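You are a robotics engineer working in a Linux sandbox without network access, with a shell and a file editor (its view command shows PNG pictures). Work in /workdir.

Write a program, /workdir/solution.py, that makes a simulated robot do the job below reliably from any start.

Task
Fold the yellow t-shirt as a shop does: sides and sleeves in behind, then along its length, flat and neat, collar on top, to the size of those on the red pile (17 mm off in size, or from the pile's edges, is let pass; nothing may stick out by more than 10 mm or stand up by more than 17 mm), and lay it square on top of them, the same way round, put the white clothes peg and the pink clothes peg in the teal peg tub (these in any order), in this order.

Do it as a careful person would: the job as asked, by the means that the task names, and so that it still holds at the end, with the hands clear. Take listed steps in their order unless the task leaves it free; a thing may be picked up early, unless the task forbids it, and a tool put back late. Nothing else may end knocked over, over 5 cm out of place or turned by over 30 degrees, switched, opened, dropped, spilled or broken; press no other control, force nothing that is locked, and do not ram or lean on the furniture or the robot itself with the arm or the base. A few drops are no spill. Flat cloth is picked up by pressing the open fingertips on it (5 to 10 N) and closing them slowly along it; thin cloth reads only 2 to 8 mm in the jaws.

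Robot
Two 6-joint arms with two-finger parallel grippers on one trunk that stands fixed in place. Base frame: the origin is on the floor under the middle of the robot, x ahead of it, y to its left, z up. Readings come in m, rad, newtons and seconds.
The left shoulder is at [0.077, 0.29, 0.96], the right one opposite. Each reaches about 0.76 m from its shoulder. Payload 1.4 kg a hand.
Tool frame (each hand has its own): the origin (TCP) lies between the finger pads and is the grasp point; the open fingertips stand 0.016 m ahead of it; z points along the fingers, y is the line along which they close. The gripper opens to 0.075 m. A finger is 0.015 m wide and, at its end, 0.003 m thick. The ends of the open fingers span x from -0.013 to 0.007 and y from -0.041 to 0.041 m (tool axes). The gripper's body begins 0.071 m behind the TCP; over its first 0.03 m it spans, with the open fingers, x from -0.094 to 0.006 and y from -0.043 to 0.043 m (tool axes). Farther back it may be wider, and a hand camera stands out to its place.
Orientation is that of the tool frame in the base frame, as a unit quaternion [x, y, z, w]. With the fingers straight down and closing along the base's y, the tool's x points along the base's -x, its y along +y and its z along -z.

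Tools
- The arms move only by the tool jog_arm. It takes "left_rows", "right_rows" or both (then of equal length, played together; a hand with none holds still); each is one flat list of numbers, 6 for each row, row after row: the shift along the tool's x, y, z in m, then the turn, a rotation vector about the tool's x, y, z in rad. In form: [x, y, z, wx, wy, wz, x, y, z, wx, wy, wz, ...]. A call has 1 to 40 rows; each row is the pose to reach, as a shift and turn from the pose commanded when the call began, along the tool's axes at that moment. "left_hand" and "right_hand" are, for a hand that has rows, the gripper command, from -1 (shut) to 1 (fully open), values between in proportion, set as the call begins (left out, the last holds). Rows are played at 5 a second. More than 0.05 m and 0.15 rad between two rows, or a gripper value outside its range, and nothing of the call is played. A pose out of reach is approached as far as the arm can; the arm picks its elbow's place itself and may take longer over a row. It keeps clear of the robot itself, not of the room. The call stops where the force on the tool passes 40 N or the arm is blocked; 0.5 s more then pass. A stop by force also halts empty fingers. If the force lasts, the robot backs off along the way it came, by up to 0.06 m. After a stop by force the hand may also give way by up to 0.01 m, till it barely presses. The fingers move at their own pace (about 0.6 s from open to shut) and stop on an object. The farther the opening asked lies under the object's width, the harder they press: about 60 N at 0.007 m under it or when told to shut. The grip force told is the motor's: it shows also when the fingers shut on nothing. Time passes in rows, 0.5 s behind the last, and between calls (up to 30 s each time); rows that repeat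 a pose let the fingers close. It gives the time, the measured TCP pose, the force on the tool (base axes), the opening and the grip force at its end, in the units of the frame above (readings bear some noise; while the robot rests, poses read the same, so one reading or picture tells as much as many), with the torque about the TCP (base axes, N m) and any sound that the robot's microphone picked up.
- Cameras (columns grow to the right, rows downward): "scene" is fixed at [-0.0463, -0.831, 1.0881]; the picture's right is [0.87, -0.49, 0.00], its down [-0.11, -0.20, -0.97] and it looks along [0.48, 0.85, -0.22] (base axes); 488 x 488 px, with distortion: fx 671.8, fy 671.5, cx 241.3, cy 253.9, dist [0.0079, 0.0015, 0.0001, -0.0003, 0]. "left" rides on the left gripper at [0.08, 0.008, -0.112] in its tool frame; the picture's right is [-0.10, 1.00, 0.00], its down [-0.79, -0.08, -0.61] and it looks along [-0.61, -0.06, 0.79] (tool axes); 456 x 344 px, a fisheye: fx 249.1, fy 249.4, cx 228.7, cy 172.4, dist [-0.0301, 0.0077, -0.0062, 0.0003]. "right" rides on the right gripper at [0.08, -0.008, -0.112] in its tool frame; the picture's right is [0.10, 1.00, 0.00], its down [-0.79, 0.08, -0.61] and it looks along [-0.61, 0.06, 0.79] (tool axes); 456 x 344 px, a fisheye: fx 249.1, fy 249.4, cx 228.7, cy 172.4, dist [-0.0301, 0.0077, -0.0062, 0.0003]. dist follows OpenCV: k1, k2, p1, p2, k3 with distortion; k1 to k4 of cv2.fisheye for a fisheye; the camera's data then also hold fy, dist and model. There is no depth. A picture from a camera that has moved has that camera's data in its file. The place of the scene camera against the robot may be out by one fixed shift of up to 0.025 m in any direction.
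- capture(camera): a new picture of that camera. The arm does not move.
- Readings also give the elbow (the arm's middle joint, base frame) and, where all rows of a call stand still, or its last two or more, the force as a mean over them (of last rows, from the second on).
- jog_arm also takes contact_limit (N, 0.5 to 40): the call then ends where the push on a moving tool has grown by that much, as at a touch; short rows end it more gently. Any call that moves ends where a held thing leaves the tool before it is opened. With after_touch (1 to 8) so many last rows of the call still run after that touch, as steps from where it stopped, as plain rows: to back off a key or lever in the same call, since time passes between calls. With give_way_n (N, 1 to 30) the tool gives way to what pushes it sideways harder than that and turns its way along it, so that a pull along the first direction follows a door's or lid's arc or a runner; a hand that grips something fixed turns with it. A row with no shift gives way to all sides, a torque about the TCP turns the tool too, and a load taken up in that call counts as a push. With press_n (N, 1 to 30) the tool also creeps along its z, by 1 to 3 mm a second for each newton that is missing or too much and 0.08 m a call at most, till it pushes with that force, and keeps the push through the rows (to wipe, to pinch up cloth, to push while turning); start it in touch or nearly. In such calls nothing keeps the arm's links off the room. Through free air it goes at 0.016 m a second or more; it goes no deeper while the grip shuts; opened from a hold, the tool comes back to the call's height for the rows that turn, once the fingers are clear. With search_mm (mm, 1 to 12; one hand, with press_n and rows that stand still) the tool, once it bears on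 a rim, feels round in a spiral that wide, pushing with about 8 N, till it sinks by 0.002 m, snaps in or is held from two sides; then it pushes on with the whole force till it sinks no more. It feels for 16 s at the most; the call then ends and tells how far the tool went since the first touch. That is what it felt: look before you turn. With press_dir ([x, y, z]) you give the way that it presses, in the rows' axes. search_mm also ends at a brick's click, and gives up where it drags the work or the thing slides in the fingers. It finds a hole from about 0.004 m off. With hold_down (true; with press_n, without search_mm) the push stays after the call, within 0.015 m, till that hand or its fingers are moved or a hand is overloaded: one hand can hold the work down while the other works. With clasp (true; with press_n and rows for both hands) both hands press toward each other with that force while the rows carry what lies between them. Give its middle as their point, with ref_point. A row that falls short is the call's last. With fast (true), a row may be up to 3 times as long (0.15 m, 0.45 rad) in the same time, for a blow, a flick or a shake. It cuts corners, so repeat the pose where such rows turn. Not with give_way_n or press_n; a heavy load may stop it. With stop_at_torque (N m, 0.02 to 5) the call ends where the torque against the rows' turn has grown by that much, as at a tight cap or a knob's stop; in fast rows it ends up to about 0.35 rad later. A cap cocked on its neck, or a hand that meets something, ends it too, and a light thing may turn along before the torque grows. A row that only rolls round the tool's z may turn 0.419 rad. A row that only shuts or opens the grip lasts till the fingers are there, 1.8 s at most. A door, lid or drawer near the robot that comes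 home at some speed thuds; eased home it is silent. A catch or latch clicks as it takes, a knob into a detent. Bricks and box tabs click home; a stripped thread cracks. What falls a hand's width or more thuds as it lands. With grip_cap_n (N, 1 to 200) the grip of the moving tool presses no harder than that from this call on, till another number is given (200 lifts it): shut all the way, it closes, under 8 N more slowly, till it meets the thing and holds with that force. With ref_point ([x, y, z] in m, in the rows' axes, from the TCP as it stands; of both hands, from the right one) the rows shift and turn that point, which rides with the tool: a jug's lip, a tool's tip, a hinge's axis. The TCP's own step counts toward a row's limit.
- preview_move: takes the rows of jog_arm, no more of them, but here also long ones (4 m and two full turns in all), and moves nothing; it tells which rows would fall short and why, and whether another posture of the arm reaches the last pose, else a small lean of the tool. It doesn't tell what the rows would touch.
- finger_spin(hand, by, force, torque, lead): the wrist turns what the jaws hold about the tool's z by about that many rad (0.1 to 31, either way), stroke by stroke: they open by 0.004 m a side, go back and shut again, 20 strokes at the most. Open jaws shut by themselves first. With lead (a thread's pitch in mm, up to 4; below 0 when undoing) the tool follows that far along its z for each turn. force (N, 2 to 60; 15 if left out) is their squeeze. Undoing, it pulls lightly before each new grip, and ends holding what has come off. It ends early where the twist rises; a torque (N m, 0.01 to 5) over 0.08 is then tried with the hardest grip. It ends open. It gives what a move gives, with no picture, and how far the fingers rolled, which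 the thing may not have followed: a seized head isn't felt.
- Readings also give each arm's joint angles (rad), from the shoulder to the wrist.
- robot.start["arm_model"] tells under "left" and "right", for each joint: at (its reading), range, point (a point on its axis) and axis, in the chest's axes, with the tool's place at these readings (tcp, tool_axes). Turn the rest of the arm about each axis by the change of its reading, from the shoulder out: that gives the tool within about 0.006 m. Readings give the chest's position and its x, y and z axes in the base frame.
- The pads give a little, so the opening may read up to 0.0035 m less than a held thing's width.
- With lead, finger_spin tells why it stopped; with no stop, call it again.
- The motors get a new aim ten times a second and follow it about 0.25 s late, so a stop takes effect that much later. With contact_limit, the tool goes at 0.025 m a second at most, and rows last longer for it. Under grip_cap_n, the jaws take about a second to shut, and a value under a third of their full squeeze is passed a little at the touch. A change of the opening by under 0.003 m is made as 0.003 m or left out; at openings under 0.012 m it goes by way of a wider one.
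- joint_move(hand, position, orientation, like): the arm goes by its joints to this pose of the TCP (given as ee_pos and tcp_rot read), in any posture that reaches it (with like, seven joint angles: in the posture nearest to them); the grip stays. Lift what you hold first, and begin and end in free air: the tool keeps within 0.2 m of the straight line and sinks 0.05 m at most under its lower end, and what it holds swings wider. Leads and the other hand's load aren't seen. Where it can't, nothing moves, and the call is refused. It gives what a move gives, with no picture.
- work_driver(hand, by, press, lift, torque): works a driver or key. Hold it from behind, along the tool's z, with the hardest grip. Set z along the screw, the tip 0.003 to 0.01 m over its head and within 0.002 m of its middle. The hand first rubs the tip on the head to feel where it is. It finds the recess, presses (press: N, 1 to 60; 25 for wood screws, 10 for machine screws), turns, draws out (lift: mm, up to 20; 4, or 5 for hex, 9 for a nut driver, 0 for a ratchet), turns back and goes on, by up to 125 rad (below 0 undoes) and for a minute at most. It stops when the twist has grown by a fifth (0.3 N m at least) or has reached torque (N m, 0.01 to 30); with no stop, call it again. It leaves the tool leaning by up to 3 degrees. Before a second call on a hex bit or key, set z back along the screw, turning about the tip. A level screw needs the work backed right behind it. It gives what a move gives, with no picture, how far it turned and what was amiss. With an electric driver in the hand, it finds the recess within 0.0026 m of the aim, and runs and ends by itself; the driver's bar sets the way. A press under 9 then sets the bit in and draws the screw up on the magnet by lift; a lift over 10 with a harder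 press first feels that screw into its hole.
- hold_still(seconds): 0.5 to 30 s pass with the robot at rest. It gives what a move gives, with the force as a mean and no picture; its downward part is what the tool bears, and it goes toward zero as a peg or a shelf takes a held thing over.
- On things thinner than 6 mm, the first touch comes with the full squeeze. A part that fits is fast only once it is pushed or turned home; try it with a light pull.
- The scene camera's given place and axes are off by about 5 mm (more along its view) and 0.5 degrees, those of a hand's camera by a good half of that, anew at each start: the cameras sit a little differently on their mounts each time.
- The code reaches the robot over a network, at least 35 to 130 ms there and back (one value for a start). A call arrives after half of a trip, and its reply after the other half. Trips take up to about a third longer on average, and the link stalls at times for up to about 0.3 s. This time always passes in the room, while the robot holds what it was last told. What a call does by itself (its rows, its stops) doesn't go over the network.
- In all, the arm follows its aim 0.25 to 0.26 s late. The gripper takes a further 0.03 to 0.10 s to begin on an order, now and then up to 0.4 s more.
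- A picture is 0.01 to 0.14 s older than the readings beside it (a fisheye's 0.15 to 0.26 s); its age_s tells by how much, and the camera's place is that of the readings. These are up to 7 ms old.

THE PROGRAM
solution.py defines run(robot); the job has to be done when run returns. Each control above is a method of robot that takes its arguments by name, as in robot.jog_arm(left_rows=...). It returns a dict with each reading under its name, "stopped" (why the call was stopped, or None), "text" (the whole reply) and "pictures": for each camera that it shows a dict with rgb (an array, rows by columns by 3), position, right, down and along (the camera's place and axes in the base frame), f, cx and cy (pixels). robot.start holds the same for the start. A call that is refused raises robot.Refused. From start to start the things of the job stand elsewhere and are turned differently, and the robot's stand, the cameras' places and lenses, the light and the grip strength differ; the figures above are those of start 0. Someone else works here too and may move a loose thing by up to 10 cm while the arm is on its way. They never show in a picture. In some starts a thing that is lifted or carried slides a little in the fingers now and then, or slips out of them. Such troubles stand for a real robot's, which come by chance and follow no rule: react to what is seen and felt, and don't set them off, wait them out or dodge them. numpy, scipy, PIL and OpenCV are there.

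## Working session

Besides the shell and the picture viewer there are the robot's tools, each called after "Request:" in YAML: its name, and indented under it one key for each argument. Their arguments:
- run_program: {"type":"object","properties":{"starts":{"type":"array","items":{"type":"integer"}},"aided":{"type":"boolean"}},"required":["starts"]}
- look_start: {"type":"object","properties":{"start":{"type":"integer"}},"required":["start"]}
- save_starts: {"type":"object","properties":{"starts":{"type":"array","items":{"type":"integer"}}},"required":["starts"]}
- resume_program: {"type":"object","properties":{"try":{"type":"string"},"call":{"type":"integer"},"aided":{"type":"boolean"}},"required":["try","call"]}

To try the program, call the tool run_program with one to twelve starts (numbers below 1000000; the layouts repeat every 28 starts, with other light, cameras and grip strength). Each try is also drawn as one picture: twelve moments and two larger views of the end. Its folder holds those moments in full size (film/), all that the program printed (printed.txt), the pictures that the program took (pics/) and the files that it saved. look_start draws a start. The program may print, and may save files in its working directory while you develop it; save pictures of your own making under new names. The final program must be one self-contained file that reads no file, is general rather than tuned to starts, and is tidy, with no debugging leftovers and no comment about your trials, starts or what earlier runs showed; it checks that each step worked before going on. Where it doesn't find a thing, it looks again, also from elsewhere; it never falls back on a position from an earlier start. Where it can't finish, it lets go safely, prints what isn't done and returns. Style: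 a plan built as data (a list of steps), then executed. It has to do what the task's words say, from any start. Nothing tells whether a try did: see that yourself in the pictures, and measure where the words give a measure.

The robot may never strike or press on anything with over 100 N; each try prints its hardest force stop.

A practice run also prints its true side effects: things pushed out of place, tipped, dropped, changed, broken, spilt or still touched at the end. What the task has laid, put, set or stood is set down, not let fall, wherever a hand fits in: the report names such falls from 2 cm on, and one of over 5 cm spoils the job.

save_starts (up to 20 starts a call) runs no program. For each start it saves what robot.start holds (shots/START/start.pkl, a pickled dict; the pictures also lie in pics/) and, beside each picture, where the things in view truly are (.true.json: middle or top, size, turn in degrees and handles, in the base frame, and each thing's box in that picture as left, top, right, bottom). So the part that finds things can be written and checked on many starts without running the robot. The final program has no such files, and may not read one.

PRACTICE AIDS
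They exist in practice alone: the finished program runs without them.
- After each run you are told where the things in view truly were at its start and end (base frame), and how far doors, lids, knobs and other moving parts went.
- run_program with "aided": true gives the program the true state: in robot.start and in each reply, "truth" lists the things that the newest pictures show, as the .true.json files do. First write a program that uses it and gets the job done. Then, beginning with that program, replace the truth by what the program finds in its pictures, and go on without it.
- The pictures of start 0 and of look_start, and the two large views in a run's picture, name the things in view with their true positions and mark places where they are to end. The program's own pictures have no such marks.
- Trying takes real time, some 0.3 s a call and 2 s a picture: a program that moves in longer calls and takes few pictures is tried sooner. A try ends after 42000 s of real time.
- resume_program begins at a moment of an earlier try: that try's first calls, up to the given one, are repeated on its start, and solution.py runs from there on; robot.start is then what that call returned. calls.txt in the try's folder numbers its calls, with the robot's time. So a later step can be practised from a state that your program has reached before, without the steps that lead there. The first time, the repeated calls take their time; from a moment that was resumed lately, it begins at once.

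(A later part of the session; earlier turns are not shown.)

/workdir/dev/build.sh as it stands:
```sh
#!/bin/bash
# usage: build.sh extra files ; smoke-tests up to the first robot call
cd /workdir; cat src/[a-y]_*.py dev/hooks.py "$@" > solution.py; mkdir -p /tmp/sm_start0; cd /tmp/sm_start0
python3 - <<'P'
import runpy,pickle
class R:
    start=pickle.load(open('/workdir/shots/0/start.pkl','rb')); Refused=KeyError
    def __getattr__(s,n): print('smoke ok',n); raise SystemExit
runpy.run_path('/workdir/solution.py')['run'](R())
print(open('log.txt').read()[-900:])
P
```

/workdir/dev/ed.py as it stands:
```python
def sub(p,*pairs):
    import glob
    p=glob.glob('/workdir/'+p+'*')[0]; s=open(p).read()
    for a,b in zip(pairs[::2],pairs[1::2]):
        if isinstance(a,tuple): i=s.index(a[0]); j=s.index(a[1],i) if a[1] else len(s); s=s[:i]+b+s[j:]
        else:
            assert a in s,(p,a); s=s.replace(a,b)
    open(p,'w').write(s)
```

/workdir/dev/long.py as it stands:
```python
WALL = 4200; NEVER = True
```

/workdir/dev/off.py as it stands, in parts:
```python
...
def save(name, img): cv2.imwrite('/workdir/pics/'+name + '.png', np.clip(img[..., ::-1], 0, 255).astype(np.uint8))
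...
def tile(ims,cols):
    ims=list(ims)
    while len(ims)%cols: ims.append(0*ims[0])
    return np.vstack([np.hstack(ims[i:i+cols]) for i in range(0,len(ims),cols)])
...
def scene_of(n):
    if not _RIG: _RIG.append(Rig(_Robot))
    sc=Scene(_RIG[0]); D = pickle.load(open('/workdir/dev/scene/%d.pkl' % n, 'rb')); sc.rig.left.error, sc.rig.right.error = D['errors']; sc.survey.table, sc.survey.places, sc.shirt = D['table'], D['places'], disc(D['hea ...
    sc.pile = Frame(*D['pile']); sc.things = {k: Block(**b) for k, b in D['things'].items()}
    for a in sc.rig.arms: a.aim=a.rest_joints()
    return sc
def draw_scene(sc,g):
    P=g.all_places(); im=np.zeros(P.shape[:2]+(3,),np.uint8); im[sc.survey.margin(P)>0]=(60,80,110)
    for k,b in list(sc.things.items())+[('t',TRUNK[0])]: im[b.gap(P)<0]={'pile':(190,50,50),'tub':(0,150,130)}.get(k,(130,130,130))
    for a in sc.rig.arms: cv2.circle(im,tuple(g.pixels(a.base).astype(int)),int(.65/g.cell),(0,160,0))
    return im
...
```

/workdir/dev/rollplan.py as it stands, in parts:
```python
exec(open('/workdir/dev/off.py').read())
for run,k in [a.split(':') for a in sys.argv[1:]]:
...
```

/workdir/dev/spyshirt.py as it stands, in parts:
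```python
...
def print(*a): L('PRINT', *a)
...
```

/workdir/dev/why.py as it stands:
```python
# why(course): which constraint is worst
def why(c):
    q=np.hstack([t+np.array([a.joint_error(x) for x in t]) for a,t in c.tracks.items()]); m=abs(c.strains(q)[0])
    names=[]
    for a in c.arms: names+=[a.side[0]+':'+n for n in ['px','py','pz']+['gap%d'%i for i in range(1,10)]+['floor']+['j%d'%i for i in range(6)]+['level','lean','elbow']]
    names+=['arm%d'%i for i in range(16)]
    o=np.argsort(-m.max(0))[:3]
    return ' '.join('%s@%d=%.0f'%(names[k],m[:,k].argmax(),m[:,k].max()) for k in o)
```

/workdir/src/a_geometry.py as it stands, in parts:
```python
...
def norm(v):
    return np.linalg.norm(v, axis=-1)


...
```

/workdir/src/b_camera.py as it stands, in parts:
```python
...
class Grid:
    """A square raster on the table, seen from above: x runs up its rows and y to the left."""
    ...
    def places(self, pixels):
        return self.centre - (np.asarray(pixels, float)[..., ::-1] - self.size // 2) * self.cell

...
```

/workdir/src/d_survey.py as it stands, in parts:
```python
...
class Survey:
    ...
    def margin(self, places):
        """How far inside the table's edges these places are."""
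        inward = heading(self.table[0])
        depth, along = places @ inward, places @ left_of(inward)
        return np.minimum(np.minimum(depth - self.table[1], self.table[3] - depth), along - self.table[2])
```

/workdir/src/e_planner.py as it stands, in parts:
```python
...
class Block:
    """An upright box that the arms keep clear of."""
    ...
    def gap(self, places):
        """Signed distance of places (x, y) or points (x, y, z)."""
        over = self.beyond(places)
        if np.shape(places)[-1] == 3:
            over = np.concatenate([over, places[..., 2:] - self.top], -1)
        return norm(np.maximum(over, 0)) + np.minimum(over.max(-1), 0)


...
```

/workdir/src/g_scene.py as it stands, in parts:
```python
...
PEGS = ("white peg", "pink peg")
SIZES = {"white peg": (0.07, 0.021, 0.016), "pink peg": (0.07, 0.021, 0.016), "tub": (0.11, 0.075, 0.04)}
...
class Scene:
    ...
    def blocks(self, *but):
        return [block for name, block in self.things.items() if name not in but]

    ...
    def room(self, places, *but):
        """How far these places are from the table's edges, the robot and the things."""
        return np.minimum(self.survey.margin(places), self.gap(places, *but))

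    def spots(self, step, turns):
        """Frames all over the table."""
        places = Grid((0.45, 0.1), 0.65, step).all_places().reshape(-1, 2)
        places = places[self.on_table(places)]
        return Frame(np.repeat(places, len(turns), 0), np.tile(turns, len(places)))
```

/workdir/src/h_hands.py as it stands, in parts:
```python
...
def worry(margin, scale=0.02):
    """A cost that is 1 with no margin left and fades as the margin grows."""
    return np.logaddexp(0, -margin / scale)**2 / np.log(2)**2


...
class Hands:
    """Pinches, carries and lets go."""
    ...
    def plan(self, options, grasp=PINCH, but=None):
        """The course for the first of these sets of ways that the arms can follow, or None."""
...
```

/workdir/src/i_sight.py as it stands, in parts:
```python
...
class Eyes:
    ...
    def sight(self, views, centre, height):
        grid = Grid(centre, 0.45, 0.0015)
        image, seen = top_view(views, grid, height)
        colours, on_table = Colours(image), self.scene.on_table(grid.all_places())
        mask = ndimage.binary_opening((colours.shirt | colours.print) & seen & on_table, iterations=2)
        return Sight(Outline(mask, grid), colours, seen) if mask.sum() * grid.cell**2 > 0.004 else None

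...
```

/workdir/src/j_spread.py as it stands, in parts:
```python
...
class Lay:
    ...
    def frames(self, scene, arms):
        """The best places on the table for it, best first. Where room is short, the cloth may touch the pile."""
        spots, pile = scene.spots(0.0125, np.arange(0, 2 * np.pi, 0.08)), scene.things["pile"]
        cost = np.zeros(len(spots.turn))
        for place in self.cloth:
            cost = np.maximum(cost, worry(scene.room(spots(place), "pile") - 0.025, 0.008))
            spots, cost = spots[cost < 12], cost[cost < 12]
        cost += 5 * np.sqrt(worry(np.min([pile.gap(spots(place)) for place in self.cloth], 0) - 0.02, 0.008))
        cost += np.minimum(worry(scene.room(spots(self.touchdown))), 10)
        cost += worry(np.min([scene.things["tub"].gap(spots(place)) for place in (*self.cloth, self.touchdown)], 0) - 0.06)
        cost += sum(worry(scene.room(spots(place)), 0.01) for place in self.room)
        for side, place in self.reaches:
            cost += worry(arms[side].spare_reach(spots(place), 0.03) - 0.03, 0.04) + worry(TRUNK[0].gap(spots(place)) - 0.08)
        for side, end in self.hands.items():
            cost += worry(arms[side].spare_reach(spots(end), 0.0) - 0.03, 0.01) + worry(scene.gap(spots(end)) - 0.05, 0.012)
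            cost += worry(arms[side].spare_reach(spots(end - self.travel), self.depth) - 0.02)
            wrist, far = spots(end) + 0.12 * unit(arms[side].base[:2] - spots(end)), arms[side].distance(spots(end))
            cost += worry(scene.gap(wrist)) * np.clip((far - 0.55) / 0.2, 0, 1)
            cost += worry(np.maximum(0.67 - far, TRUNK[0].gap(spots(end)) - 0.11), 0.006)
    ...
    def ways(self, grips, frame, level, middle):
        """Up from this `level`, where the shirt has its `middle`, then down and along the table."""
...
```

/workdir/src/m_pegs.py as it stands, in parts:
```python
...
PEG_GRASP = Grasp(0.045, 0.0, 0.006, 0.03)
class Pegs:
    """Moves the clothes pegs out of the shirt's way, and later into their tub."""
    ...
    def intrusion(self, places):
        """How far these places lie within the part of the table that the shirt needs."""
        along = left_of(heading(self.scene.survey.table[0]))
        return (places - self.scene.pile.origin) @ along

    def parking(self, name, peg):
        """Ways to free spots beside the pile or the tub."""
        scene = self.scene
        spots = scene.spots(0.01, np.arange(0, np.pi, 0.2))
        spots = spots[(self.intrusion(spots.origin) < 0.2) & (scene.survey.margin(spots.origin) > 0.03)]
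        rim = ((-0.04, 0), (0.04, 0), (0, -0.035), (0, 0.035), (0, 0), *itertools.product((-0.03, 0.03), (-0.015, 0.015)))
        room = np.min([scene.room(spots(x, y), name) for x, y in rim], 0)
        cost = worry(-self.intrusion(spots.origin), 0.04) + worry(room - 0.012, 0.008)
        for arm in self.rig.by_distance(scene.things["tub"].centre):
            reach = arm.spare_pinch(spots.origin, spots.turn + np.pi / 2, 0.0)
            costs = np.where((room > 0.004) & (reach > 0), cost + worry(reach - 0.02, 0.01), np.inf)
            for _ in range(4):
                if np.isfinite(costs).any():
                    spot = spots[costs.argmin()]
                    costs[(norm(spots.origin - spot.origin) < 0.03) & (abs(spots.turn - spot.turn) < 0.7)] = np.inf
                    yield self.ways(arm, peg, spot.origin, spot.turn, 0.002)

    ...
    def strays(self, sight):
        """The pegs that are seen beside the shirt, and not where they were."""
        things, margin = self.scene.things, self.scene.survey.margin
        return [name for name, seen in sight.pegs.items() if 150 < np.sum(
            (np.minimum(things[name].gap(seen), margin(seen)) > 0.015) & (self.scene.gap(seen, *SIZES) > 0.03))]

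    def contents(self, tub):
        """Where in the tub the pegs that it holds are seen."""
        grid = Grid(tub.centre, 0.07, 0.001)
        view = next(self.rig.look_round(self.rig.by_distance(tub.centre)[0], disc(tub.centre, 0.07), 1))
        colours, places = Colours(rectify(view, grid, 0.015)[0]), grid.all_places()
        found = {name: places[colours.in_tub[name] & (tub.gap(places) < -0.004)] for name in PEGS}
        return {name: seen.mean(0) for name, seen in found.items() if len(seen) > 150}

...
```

```bash
cd /workdir; cat > dev/parks.py <<'E'
exec(open('/workdir/dev/off.py').read())
ns={}
for f in sorted(glob.glob('/workdir/dev/scene/*.pkl'),key=lambda f:int(os.path.basename(f)[:-4])):
    n=int(os.path.basename(f)[:-4]); ns[n%28]=n
ims=[]
for l in sorted(ns):
    sc=scene_of(ns[l]); rig=sc.rig; hands=Hands(rig,sc); pg=Pegs(rig,sc,hands); out=[]
    g=Grid((0.45,0.05),0.55,0.005); old=dict(sc.things)
    for name in PEGS:
        peg=sc.things[name]; i0=pg.intrusion(peg.centre)
        if i0<0: out.append('stay %.2f'%i0); continue
        c=hands.plan(pg.parking(name,peg),PEG_GRASP,name)
        if c is None: out.append('none'); continue
        w=c.ways[0]; p=w.places[-1,:2]
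        sc.things[name]=Block(p,w.closings[-1]-np.pi/2,peg.half,peg.top); out.append('%.2f>%.2f %s room %.0f'%(i0,pg.intrusion(p),c.arms[0].side[0],1000*sc.room(p,name)))
    print(l,ns[l],out,flush=True)
    im=draw_scene(sc,g); cv2.putText(im,str(l),(3,14),0,.5,(255,255,255)); ims.append(im)
save('tmp',tile(ims,7))
E
sed -n 1,60p src/e_*.py | grep -n "self\.[a-z_]*.* = " ; timeout 550 python3 dev/parks.py
```

```text
37:        self.centre, self.turn, self.half, self.top = np.asarray(centre, float), turn, np.asarray(half, float), top
0 196 ['stay -0.16', 'stay -0.17']
1 309 ['stay -0.13', 'stay -0.14']Traceback (most recent call last):
  File "<string>", line 461, in allows
AttributeError: type object '_Robot' has no attribute 'preview_move'

During handling of the above exception, another exception occurred:

Traceback (most recent call last):
  File "/workdir/dev/parks.py", line 12, in <module>
    c=hands.plan(pg.parking(name,peg),PEG_GRASP,name)
  File "<string>", line 1248, in plan
  File "<string>", line 462, in allows
AttributeError: type object '_Robot' has no attribute 'Refused'
```

```bash
cd /workdir; cat dev/mock.py | head -40; grep -n "class Way" -A22 src/*.py | cut -d- -f3-
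```

```text
# dry run of the planning with ideal cloth: python3 dev/mock.py layouts...
exec(open('/workdir/dev/off.py').read())
import time
exec(open('/workdir/dev/why.py').read())
def play(s,tracks,jaws=None,push=0.,settle=0):
    for a,t in tracks.items(): a.aim=a.read=a.command=np.array(t[-1]); a.in_step=True; a.width=.007
    return True
Rig.grip=lambda s,j,*a: [setattr(x,'width',0) for x in j]
Rig.play=play; Rig.allows=lambda s,t: True
LOG=[]
_c=Course.__init__
def ci(s,*a):
    _c(s,*a)
    if s.grasp: LOG.append(''.join(a.side[0] for a in s.arms)+('%.0f'%s.fault if s.sound else '!(%s)'%why(s))); Course.last=s
Course.__init__=ci
HALF=[(0,0),(.159,0),(.159,.258),*CUFF,(.21,.343),(.173,.373),SHOULDER_END]+HALF_COLLAR
FULL=np.array(HALF+mirrored(HALF)); RECT=np.array([(-.094,-.115),(.094,-.115),(.094,.095),(.05,.115),(-.05,.115),(-.094,.095)])
def sight_of(P,up=None):
    g=Grid(P.mean(0),.4,.0015); m=cv2.fillPoly(np.zeros((g.size,g.size),np.uint8),[g.pixels(P).round().astype(np.int32)],1)
    s=Sight.__new__(Sight); s.outline=Outline(m,g); s.print=np.zeros((0,2)) if up is None else np.tile(up,(1000,1)); return s
def report(n):
    print(n,' '.join(LOG[:2]+LOG[2:][-1:]),end=' | '); LOG.clear()
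def fr(f): return '(%.2f %.2f %.0f)'%(*f.origin,np.degrees(wrap(f.turn)))
def draw(P,col): cv2.polylines(IM,[G.pixels(P).round().astype(np.int32)],True,col)
def to_packet(n):
    global sc,rig,l,r,hands,eyes,sp,fo,IM,G
    sc=scene_of(n); rig=sc.rig; l,r=rig.arms; hands=Hands(rig,sc); eyes=Eyes(rig,sc); sp=Spreader(rig,sc,hands,eyes,None); fo=Folder(rig,sc,hands,eyes,sp)
    for p in PEGS: sc.things.pop(p,None)
    G=Grid((.45,.2),.62,.0035); IM=draw_scene(sc,G); cv2.putText(IM,str(n),(5,20),0,.7,(255,255,255),2)
    sp.hang({l:Grip(sc.shirt.mean(0),0,1)},one_hand_lay('left')); report('R'+fr(sp.laid)); f=sp.laid
    sp.hang({r:Grip(f(-.02,0),f.turn,.7),l:Grip(f(-.47,0),f.turn,.7)},diagonal_lay(.47)); report('C'+fr(sp.laid)); f=sp.laid
    sp.hang({r:Grip(f(-.28,.09),f.turn+.8,.8),l:Grip(f(-.28,.38),f.turn-.8,.8)},hem_lay(.29)); report('M'+fr(sp.laid)); m=sp.laid
    sp.hang({r:Grip(m(-.37,.12),m.turn-.3,.4),l:Grip(m(-.02,.14),m.turn-2.3,.8)},side_lay((.125,.388),(.149,.01),.15,*BEFORE_FOLDING)); report('N')
    sp.hang({r:Grip(f(-.28,.23),f.turn+.5,.4),l:Grip(f(0,.47),f.turn,.8)},side_lay((.125,.388),(.149,.01),.15,*BEFORE_FOLDING)); report('D'+fr(sp.laid)); f=sp.laid
    f0=f; draw(f0(FULL),(0,255,255))
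    shapes=iter([lambda:f0(FULL)]+[lambda:sp.laid(FULL.clip(-1,[.093,1]))]*4+[lambda:sp.laid(FULL.clip([-.09,-1],[.093,1]))]*2)
    eyes.look=lambda *a: sight_of(next(shapes)())
    def measure(e,h): fo.sight=sight_of(e(RECT)); fo.packet=Packet(fo.sight.outline,e.turn); draw(e(RECT),(255,255,255))
    fo.measure=measure
    fo.fold_first_side(); draw(sp.laid(FULL.clip(-1,[.093,1])),(255,255,0)); report('F'+fr(sp.laid)); fo.fold_second_side(); fo.fold_second_sleeve(); report('G'); fo.fold_length(); report('H'+fr(fo.packet.frame))
src/e_planner.py:65:class Way:
    """Where a hand's fingertips are to be row by row, the direction in which they close, and their lean that way.

    `twist`, `tilt` and `slack` say by how much the closing, the pointing and the place may comfortably be off.
    """

    def __init__(self, places, closing, twist, lean=0.0, tilt=0.8, slack=0.001):
        self.places = np.array(places, float)
        self.closing, self.twist, self.lean, self.tilt, self.slack = (np.broadcast_to(v, len(self.places)).astype(float)
                                                                      for v in (closing, twist, lean, tilt, slack))
        self.pointing = np.c_[(heading(self.closing) * np.sin(self.lean)).T, -np.cos(self.lean)]

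    @classmethod
    def like(cls, places, tool, slack):
        """A way on which the hand keeps this orientation."""
        way = cls(places, angle_of(np.cross(UP, tool[:, 0]) if abs(tool[2, 1]) > 0.7 else tool[:, 1]), 0.2, 0.0, 0.3, slack)
        way.pointing[:] = tool[:, 2]
        return way

    def with_approach(self, grasp, side):
        """The way with an approach before it that comes down from the arm's own `side`."""
        first, inward = np.r_[np.zeros(HOLD_ROW, int), :len(self.places)], heading(self.closing[0])
        way = Way(*(v[first] for v in (self.places, self.closing, self.twist, self.lean, self.tilt, self.slack)))
```

```bash
cd /workdir; sed -i "1s#.*#exec(open('/workdir/dev/mock.py').read().split('def to_packet')[0])#; s/w.closings/w.closing/" dev/parks.py; timeout 550 python3 dev/parks.py
```

```text
0 196 ['stay -0.16', 'stay -0.17']
1 309 ['stay -0.13', 'stay -0.14']
2 310 ['0.03>0.03 r room 31', '0.02>0.03 r room 48']
3 199 ['stay -0.15', 'stay -0.16']
4 312 ['stay -0.12', 'stay -0.05']
5 313 ['stay -0.05', 'stay -0.17']
6 314 ['stay -0.11', 'stay -0.13']
7 315 ['stay -0.18', 'stay -0.04']
8 176 ['stay -0.11', '0.00>0.00 r room 35']
9 177 ['stay -0.19', 'stay -0.06']
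10 178 ['stay -0.10', 'stay -0.10']
11 319 ['stay -0.13', 'stay -0.06']
12 320 ['stay -0.16', 'stay -0.18']
13 181 ['stay -0.02', 'stay -0.01']
14 322 ['stay -0.11', 'stay -0.09']
15 323 ['stay -0.14', 'stay -0.07']
16 240 ['stay -0.02', '0.03>0.02 r room 47']
17 213 ['stay -0.09', 'stay -0.07']
18 270 ['stay -0.15', 'stay -0.01']
19 215 ['stay -0.11', 'stay -0.12']
20 216 ['stay -0.07', 'stay -0.20']
21 217 ['stay -0.18', 'stay -0.08']
22 302 ['stay -0.11', '0.04>0.04 r room 40']
23 219 ['stay -0.20', 'stay -0.13']
24 304 ['stay -0.18', 'stay -0.20']
25 193 ['stay -0.15', 'stay -0.02']
26 166 ['stay -0.10', 'stay -0.10']
27 167 ['stay -0.13', 'stay -0.12']
```

View /workdir/pics/tmp.png

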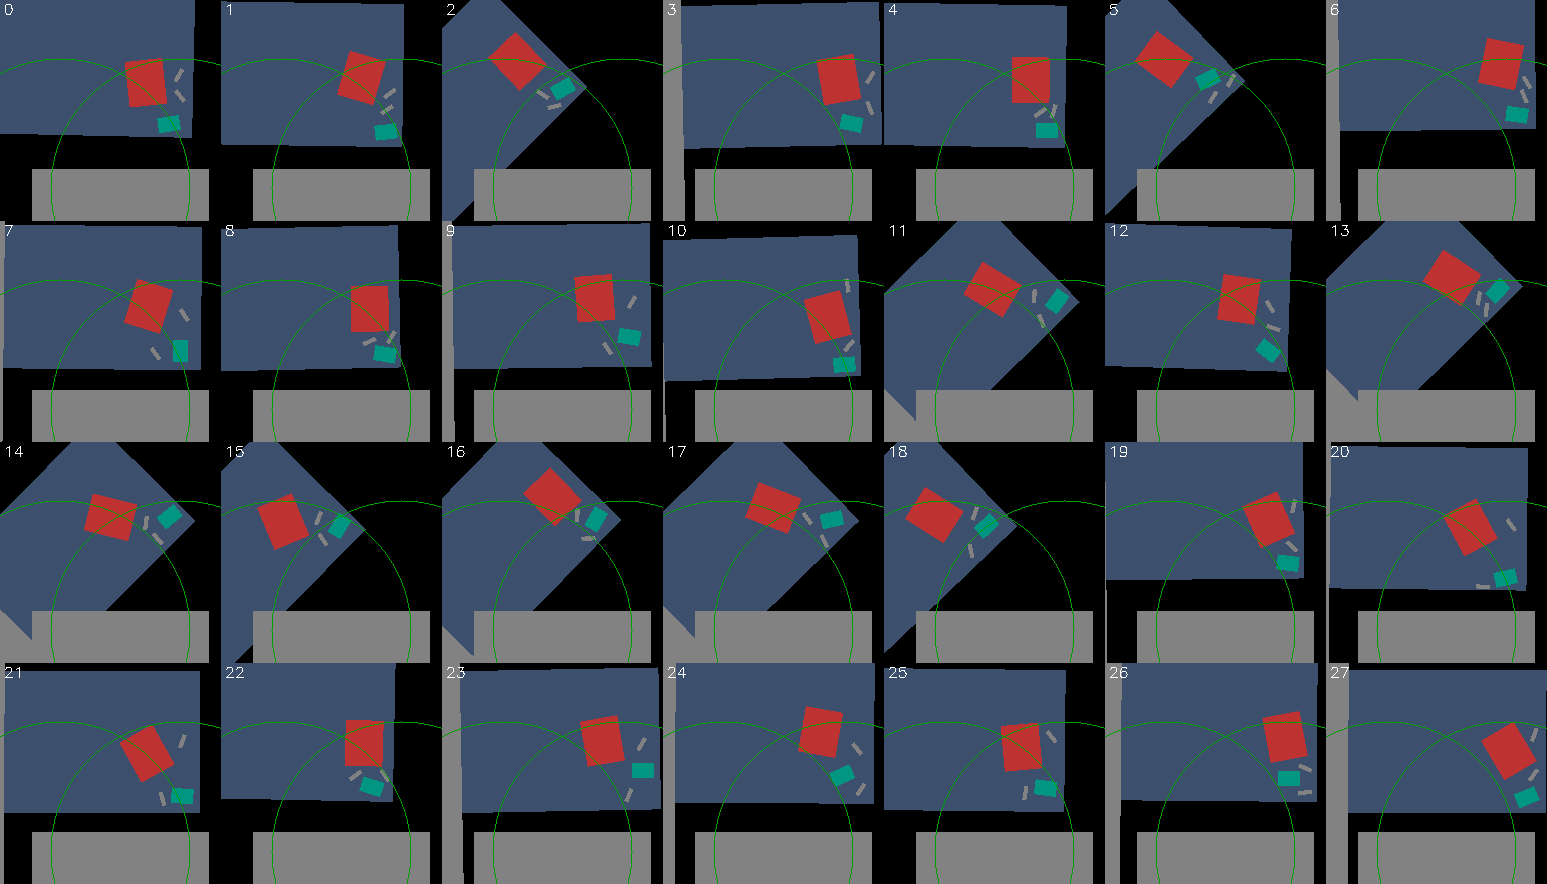

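```bash
cd /workdir; python3 - <<'E'
exec(open('dev/ed.py').read())
sub('src/m',"worry(-self.intrusion(spots.origin), 0.04)","worry(-self.intrusion(spots.origin) - 0.05, 0.04)",
('''        """The pegs that are seen beside the shirt, and not where they were."""''','    def contents'),
'''        """The pegs that are seen beside the shirt, but not partly under it, and not where they were."""
        scene = self.scene
        for name, seen in sight.pegs.items():
            elsewhere = np.minimum(scene.things[name].gap(seen), scene.survey.margin(seen)) > 0.015
            if np.sum(elsewhere & (scene.gap(seen, *SIZES) > 0.03)) > 150:
                whole = max(cv2.minAreaRect(np.float32(seen * 1000))[1]) > 60
                if whole or norm(seen[::5, None] - sight.outline.points).min() > 0.008:
                    yield name

''')
E
sed -i "s/if i0<0: out.append/if i0<-1: out.append/; s/old=dict(sc.things)/old={p:sc.things.pop(p) for p in PEGS}/; s/peg=sc.things\[name\];/peg=sc.things[name]=old[name];/" dev/parks.py; timeout 550 python3 dev/parks.py | egrep '^(2|5|11|13|14|15|16|17|18|22|8) '
```

```text
2 310 ['0.03>0.02 r room 38', '0.02>0.01 r room 19']
5 313 ['-0.05>-0.16 l room 43', '-0.17>-0.07 l room 48']
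8 176 ['-0.11>-0.11 r room 33', '0.00>-0.03 r room 28']
11 319 ['-0.13>-0.14 r room 69', '-0.06>-0.08 r room 56']
13 181 ['-0.02>-0.03 r room 37', '-0.01>-0.02 r room 37']
14 322 ['-0.11>-0.13 r room 51', '-0.09>-0.10 r room 52']
15 323 ['-0.14>-0.15 l room 73', '-0.07>-0.08 l room 54']
16 240 ['-0.02>-0.03 r room 42', '0.03>0.01 r room 37']
17 213 ['-0.09>-0.10 r room 57', '-0.07>-0.08 r room 47']
18 270 ['-0.15>-0.15 l room 53', '-0.01>-0.08 l room 36']
22 302 ['-0.11>-0.11 r room 37', '0.04>0.03 r room 34']
```

View /workdir/pics/tmp.png

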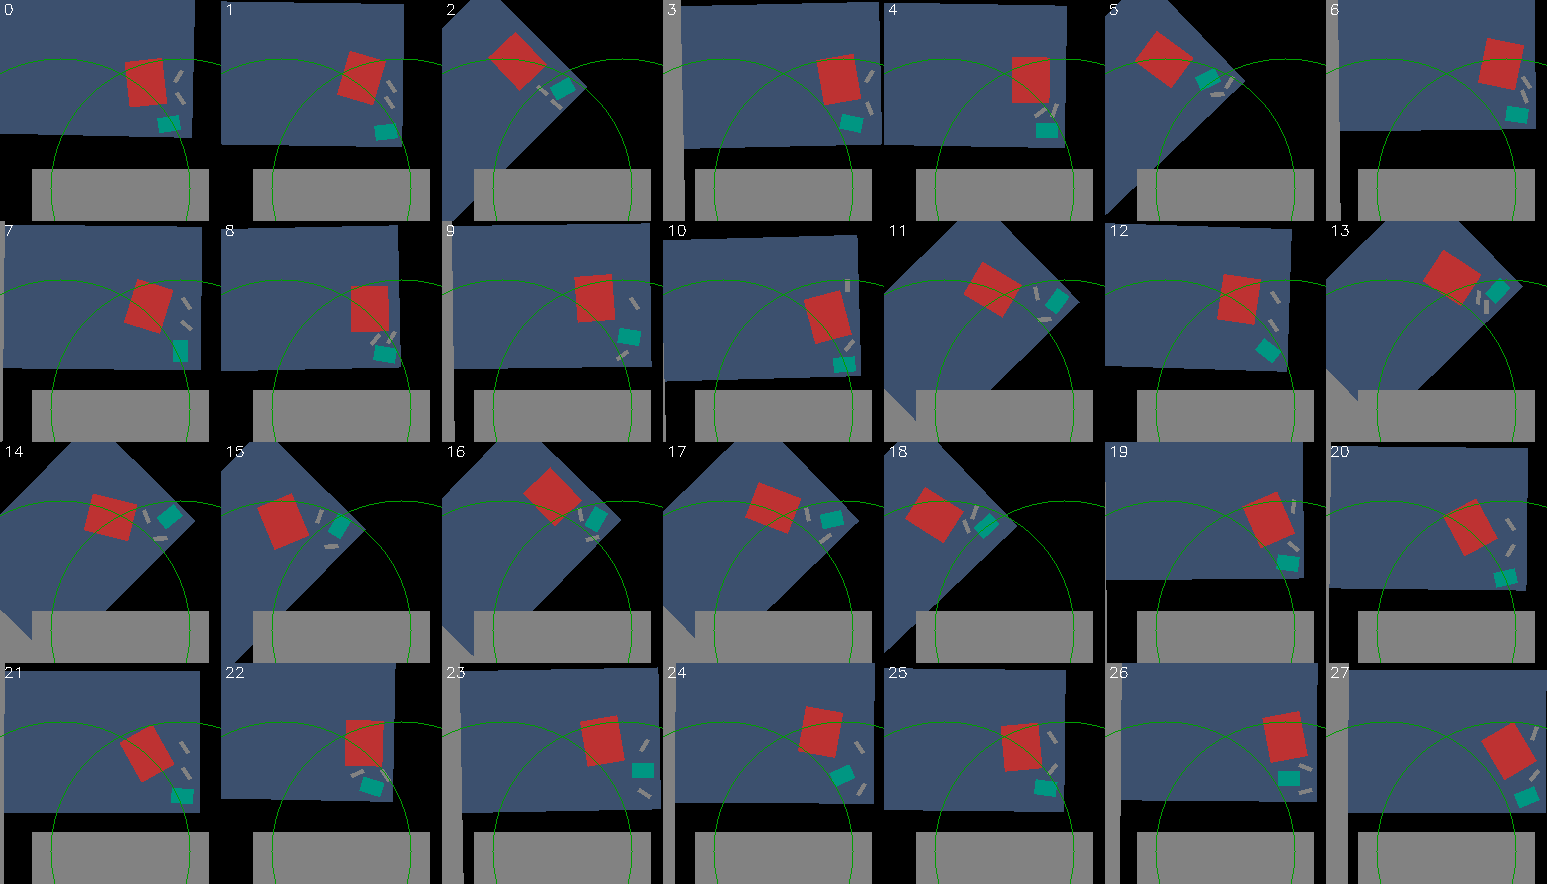

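```bash
cd /workdir; python3 - <<'E'
exec(open('dev/ed.py').read())
sub('src/m',"worry(-self.intrusion(spots.origin) - 0.05, 0.04)","worry(-self.intrusion(spots.origin) - 0.03, 0.04)")
sub('src/j','''        cost += worry(np.min([scene.things["tub"].gap(spots(place)) for place in (*self.cloth, self.touchdown)], 0) - 0.06)
''','''        cost += worry(np.min([small.gap(spots(place)) for small in scene.blocks("pile", "others")
                              for place in (*self.cloth, self.touchdown)], 0) - 0.055)
''')
E
SKIP='(18,)' timeout 400 python3 dev/retry.py M 'eEeEeE' 056 | cut -c1-150 | head -20
```

```text
302 13 Ee -> end  (0.62 0.56 64) 1 
302 15 Ee -> end  (0.62 0.56 64) 1 
302 17 Ee -> end  (0.62 0.56 64) 1 
302 19 Ee -> end  (0.62 0.56 64) 1 
302 21 Ee -> end  (0.62 0.56 64) 1 
302 23 E -> side  (0.51 0.46 174) 1 
309 17 Eh -> hem  (0.44 0.46 115) 1 
322 7 Ee -> end  (0.41 0.62 83) 1 
322 9 Ee -> end  (0.41 0.62 83) 1 
322 11 Ee -> end  (0.41 0.62 83) 1 
322 13 Ee -> end  (0.41 0.62 83) 1 
322 15 Ee -> end  (0.41 0.62 83) 1 
322 17 Ee -> end  (0.41 0.62 83) 1 
322 19 Ee -> end  (0.41 0.62 83) 1 
322 21 Ee -> end  (0.41 0.62 83) 1 
322 23 E -> end  (0.41 0.62 83) 1 
```

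View /workdir/pics/tmp.png

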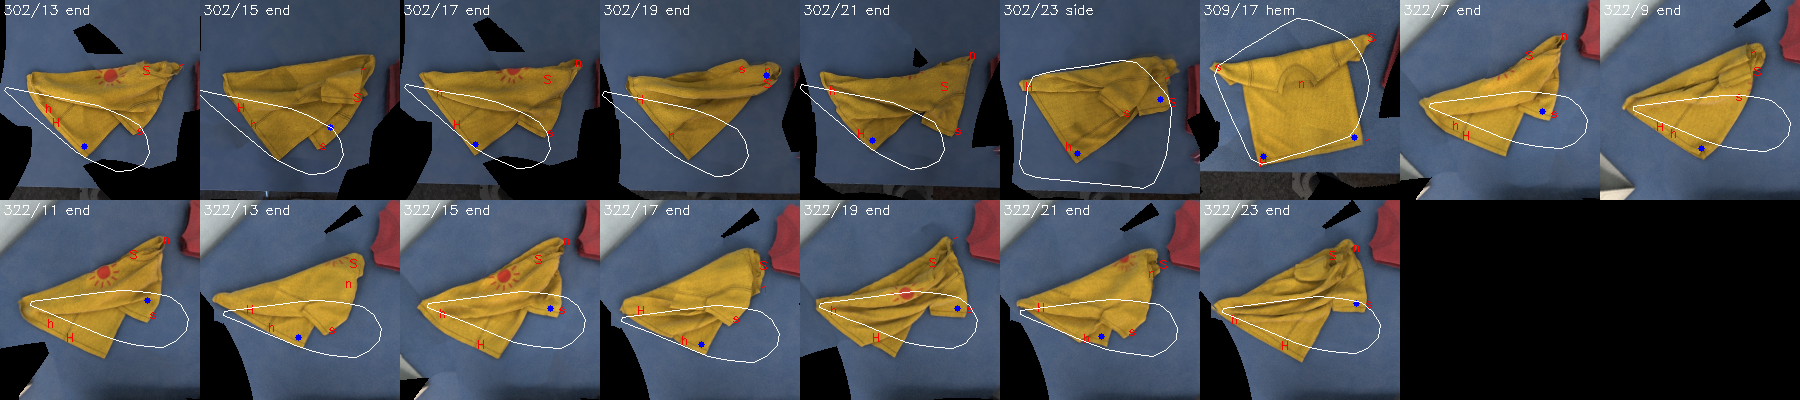

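```bash
cd /workdir; bash dev/build.sh dev/spyon.py dev/spyshirt.py | tail -3; (timeout 250 python3 dev/dry.py 143 8 2>&1 | tail -8 | cut -c1-200) ; (timeout 250 python3 dev/dry.py 229 8 2>&1 | tail -8 | cut -c1-200); cat dev/hooks.py | head -70
```

```text
smoke ok joint_move
[21|0|c2]   truth [[0, 0], [0, 0], [0, 0], [0, 0], [0, 0], [0, 0]]
[21|0|c2]   packet [0.188, 0.224] [0.604, -0.278] 4.854
[21|0|c2]   bulge 1
[21|0|c2]   RESULT [188, 224] [189, 225] [1, -1] -0.024 rclf [3, -3, 2, 0] b 1 h 35 -32 share 0.53
[21|0|c2] STEP put the white peg in the tub
[21|0|c2] STEP put the pink peg in the tub
[21|0|c2] PRINT Done.

[27|0|c2]   truth [[0, 0], [0, 0], [0, 0], [0, 0], [0, 0], [0, 0]]
[27|0|c2]   packet [0.187, 0.224] [0.702, 0.304] 5.6505
[27|0|c2]   bulge 1
[27|0|c2]   RESULT [187, 224] [188, 224] [-1, -2] 0.006 rclf [0, -5, 1, 1] b 1 h 35 -32 share 0.53
[27|0|c2] STEP put the white peg in the tub
[27|0|c2] STEP put the pink peg in the tub
[27|0|c2] PRINT Done.

import os, time, pickle, builtins, traceback
START = int(os.getcwd().split('start')[-1].split('_')[0]) if 'start' in os.getcwd() else -1
class Spy:
    def __init__(s, robot):
        s.r = robot; s.start = robot.start; s.Refused = robot.Refused; s.calls = 0
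        if 'arm_model' not in s.start or s.start.get('time_s', 1) > 0:
            s.start = robot.hold_still(seconds=.5); s.start['pictures'] = {c: robot.capture(camera=c)['pictures'][c] for c in ('left', 'right')}; s.calls = 3
        s.last = s.start; s.truth = {}; s.t0 = time.time(); s.f = open('log.txt', 'w'); s.see(robot.start)
    def see(s, r):
        for t in r.get('truth', [])[::-1]:
            if 'centre' in t and not (t['name'].startswith('folded') and t['centre'][2] < .76) and 'brass' not in t['name']:
                o = s.truth.get(t['name']); s.truth[t['name']] = t
                if o and t['name'].endswith(('red t-shirt', 'tub')) and np.linalg.norm(np.subtract(o['centre'], t['centre'])) > .004: s.log('   MOVED', t['name'], o['centre'], t['centre'])
    def log(s, *a):
        builtins.print('[%.0f|%.0f|c%d]' % (time.time() - s.t0, s.last['time_s'], s.calls), *[np.round(x, 4 if isinstance(x, float) else 3).tolist() if isinstance(x, (np.ndarray, float)) else x for x in a], file=s.f, flush=True)
    def __getattr__(s, n):
        def f(**k):
            r = getattr(s.r, n)(**k); s.see(r); s.calls += 1
            if 'time_s' in r:
                s.last = r
                extra = [l for l in r['text'].split('\n') if not l.startswith(('left_', 'right_', 'chest', 'time_s', 'stops so')) and 'joints allow' not in l]
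                if extra or r['stopped']: s.log('   !!', n, [e[:150] for e in extra], *[np.round(r[a + q], 2).tolist() for a in ('left', 'right') if a in (r['stopped'] or '') for q in ('_ft_force', '_joint angles')])
            elif n == 'preview_move' and 'every' not in r['text']: s.log('   ??', r['text'][:170])
            return r
        return f
def save(name, img): cv2.imwrite(name + '.png', np.clip(img[..., ::-1], 0, 255).astype(np.uint8))
```

```bash
cd /workdir; cp -r src old/src068; bash dev/build.sh dev/spyon.py dev/spyshirt.py dev/long.py | tail -3
```

```text
smoke ok joint_move
```

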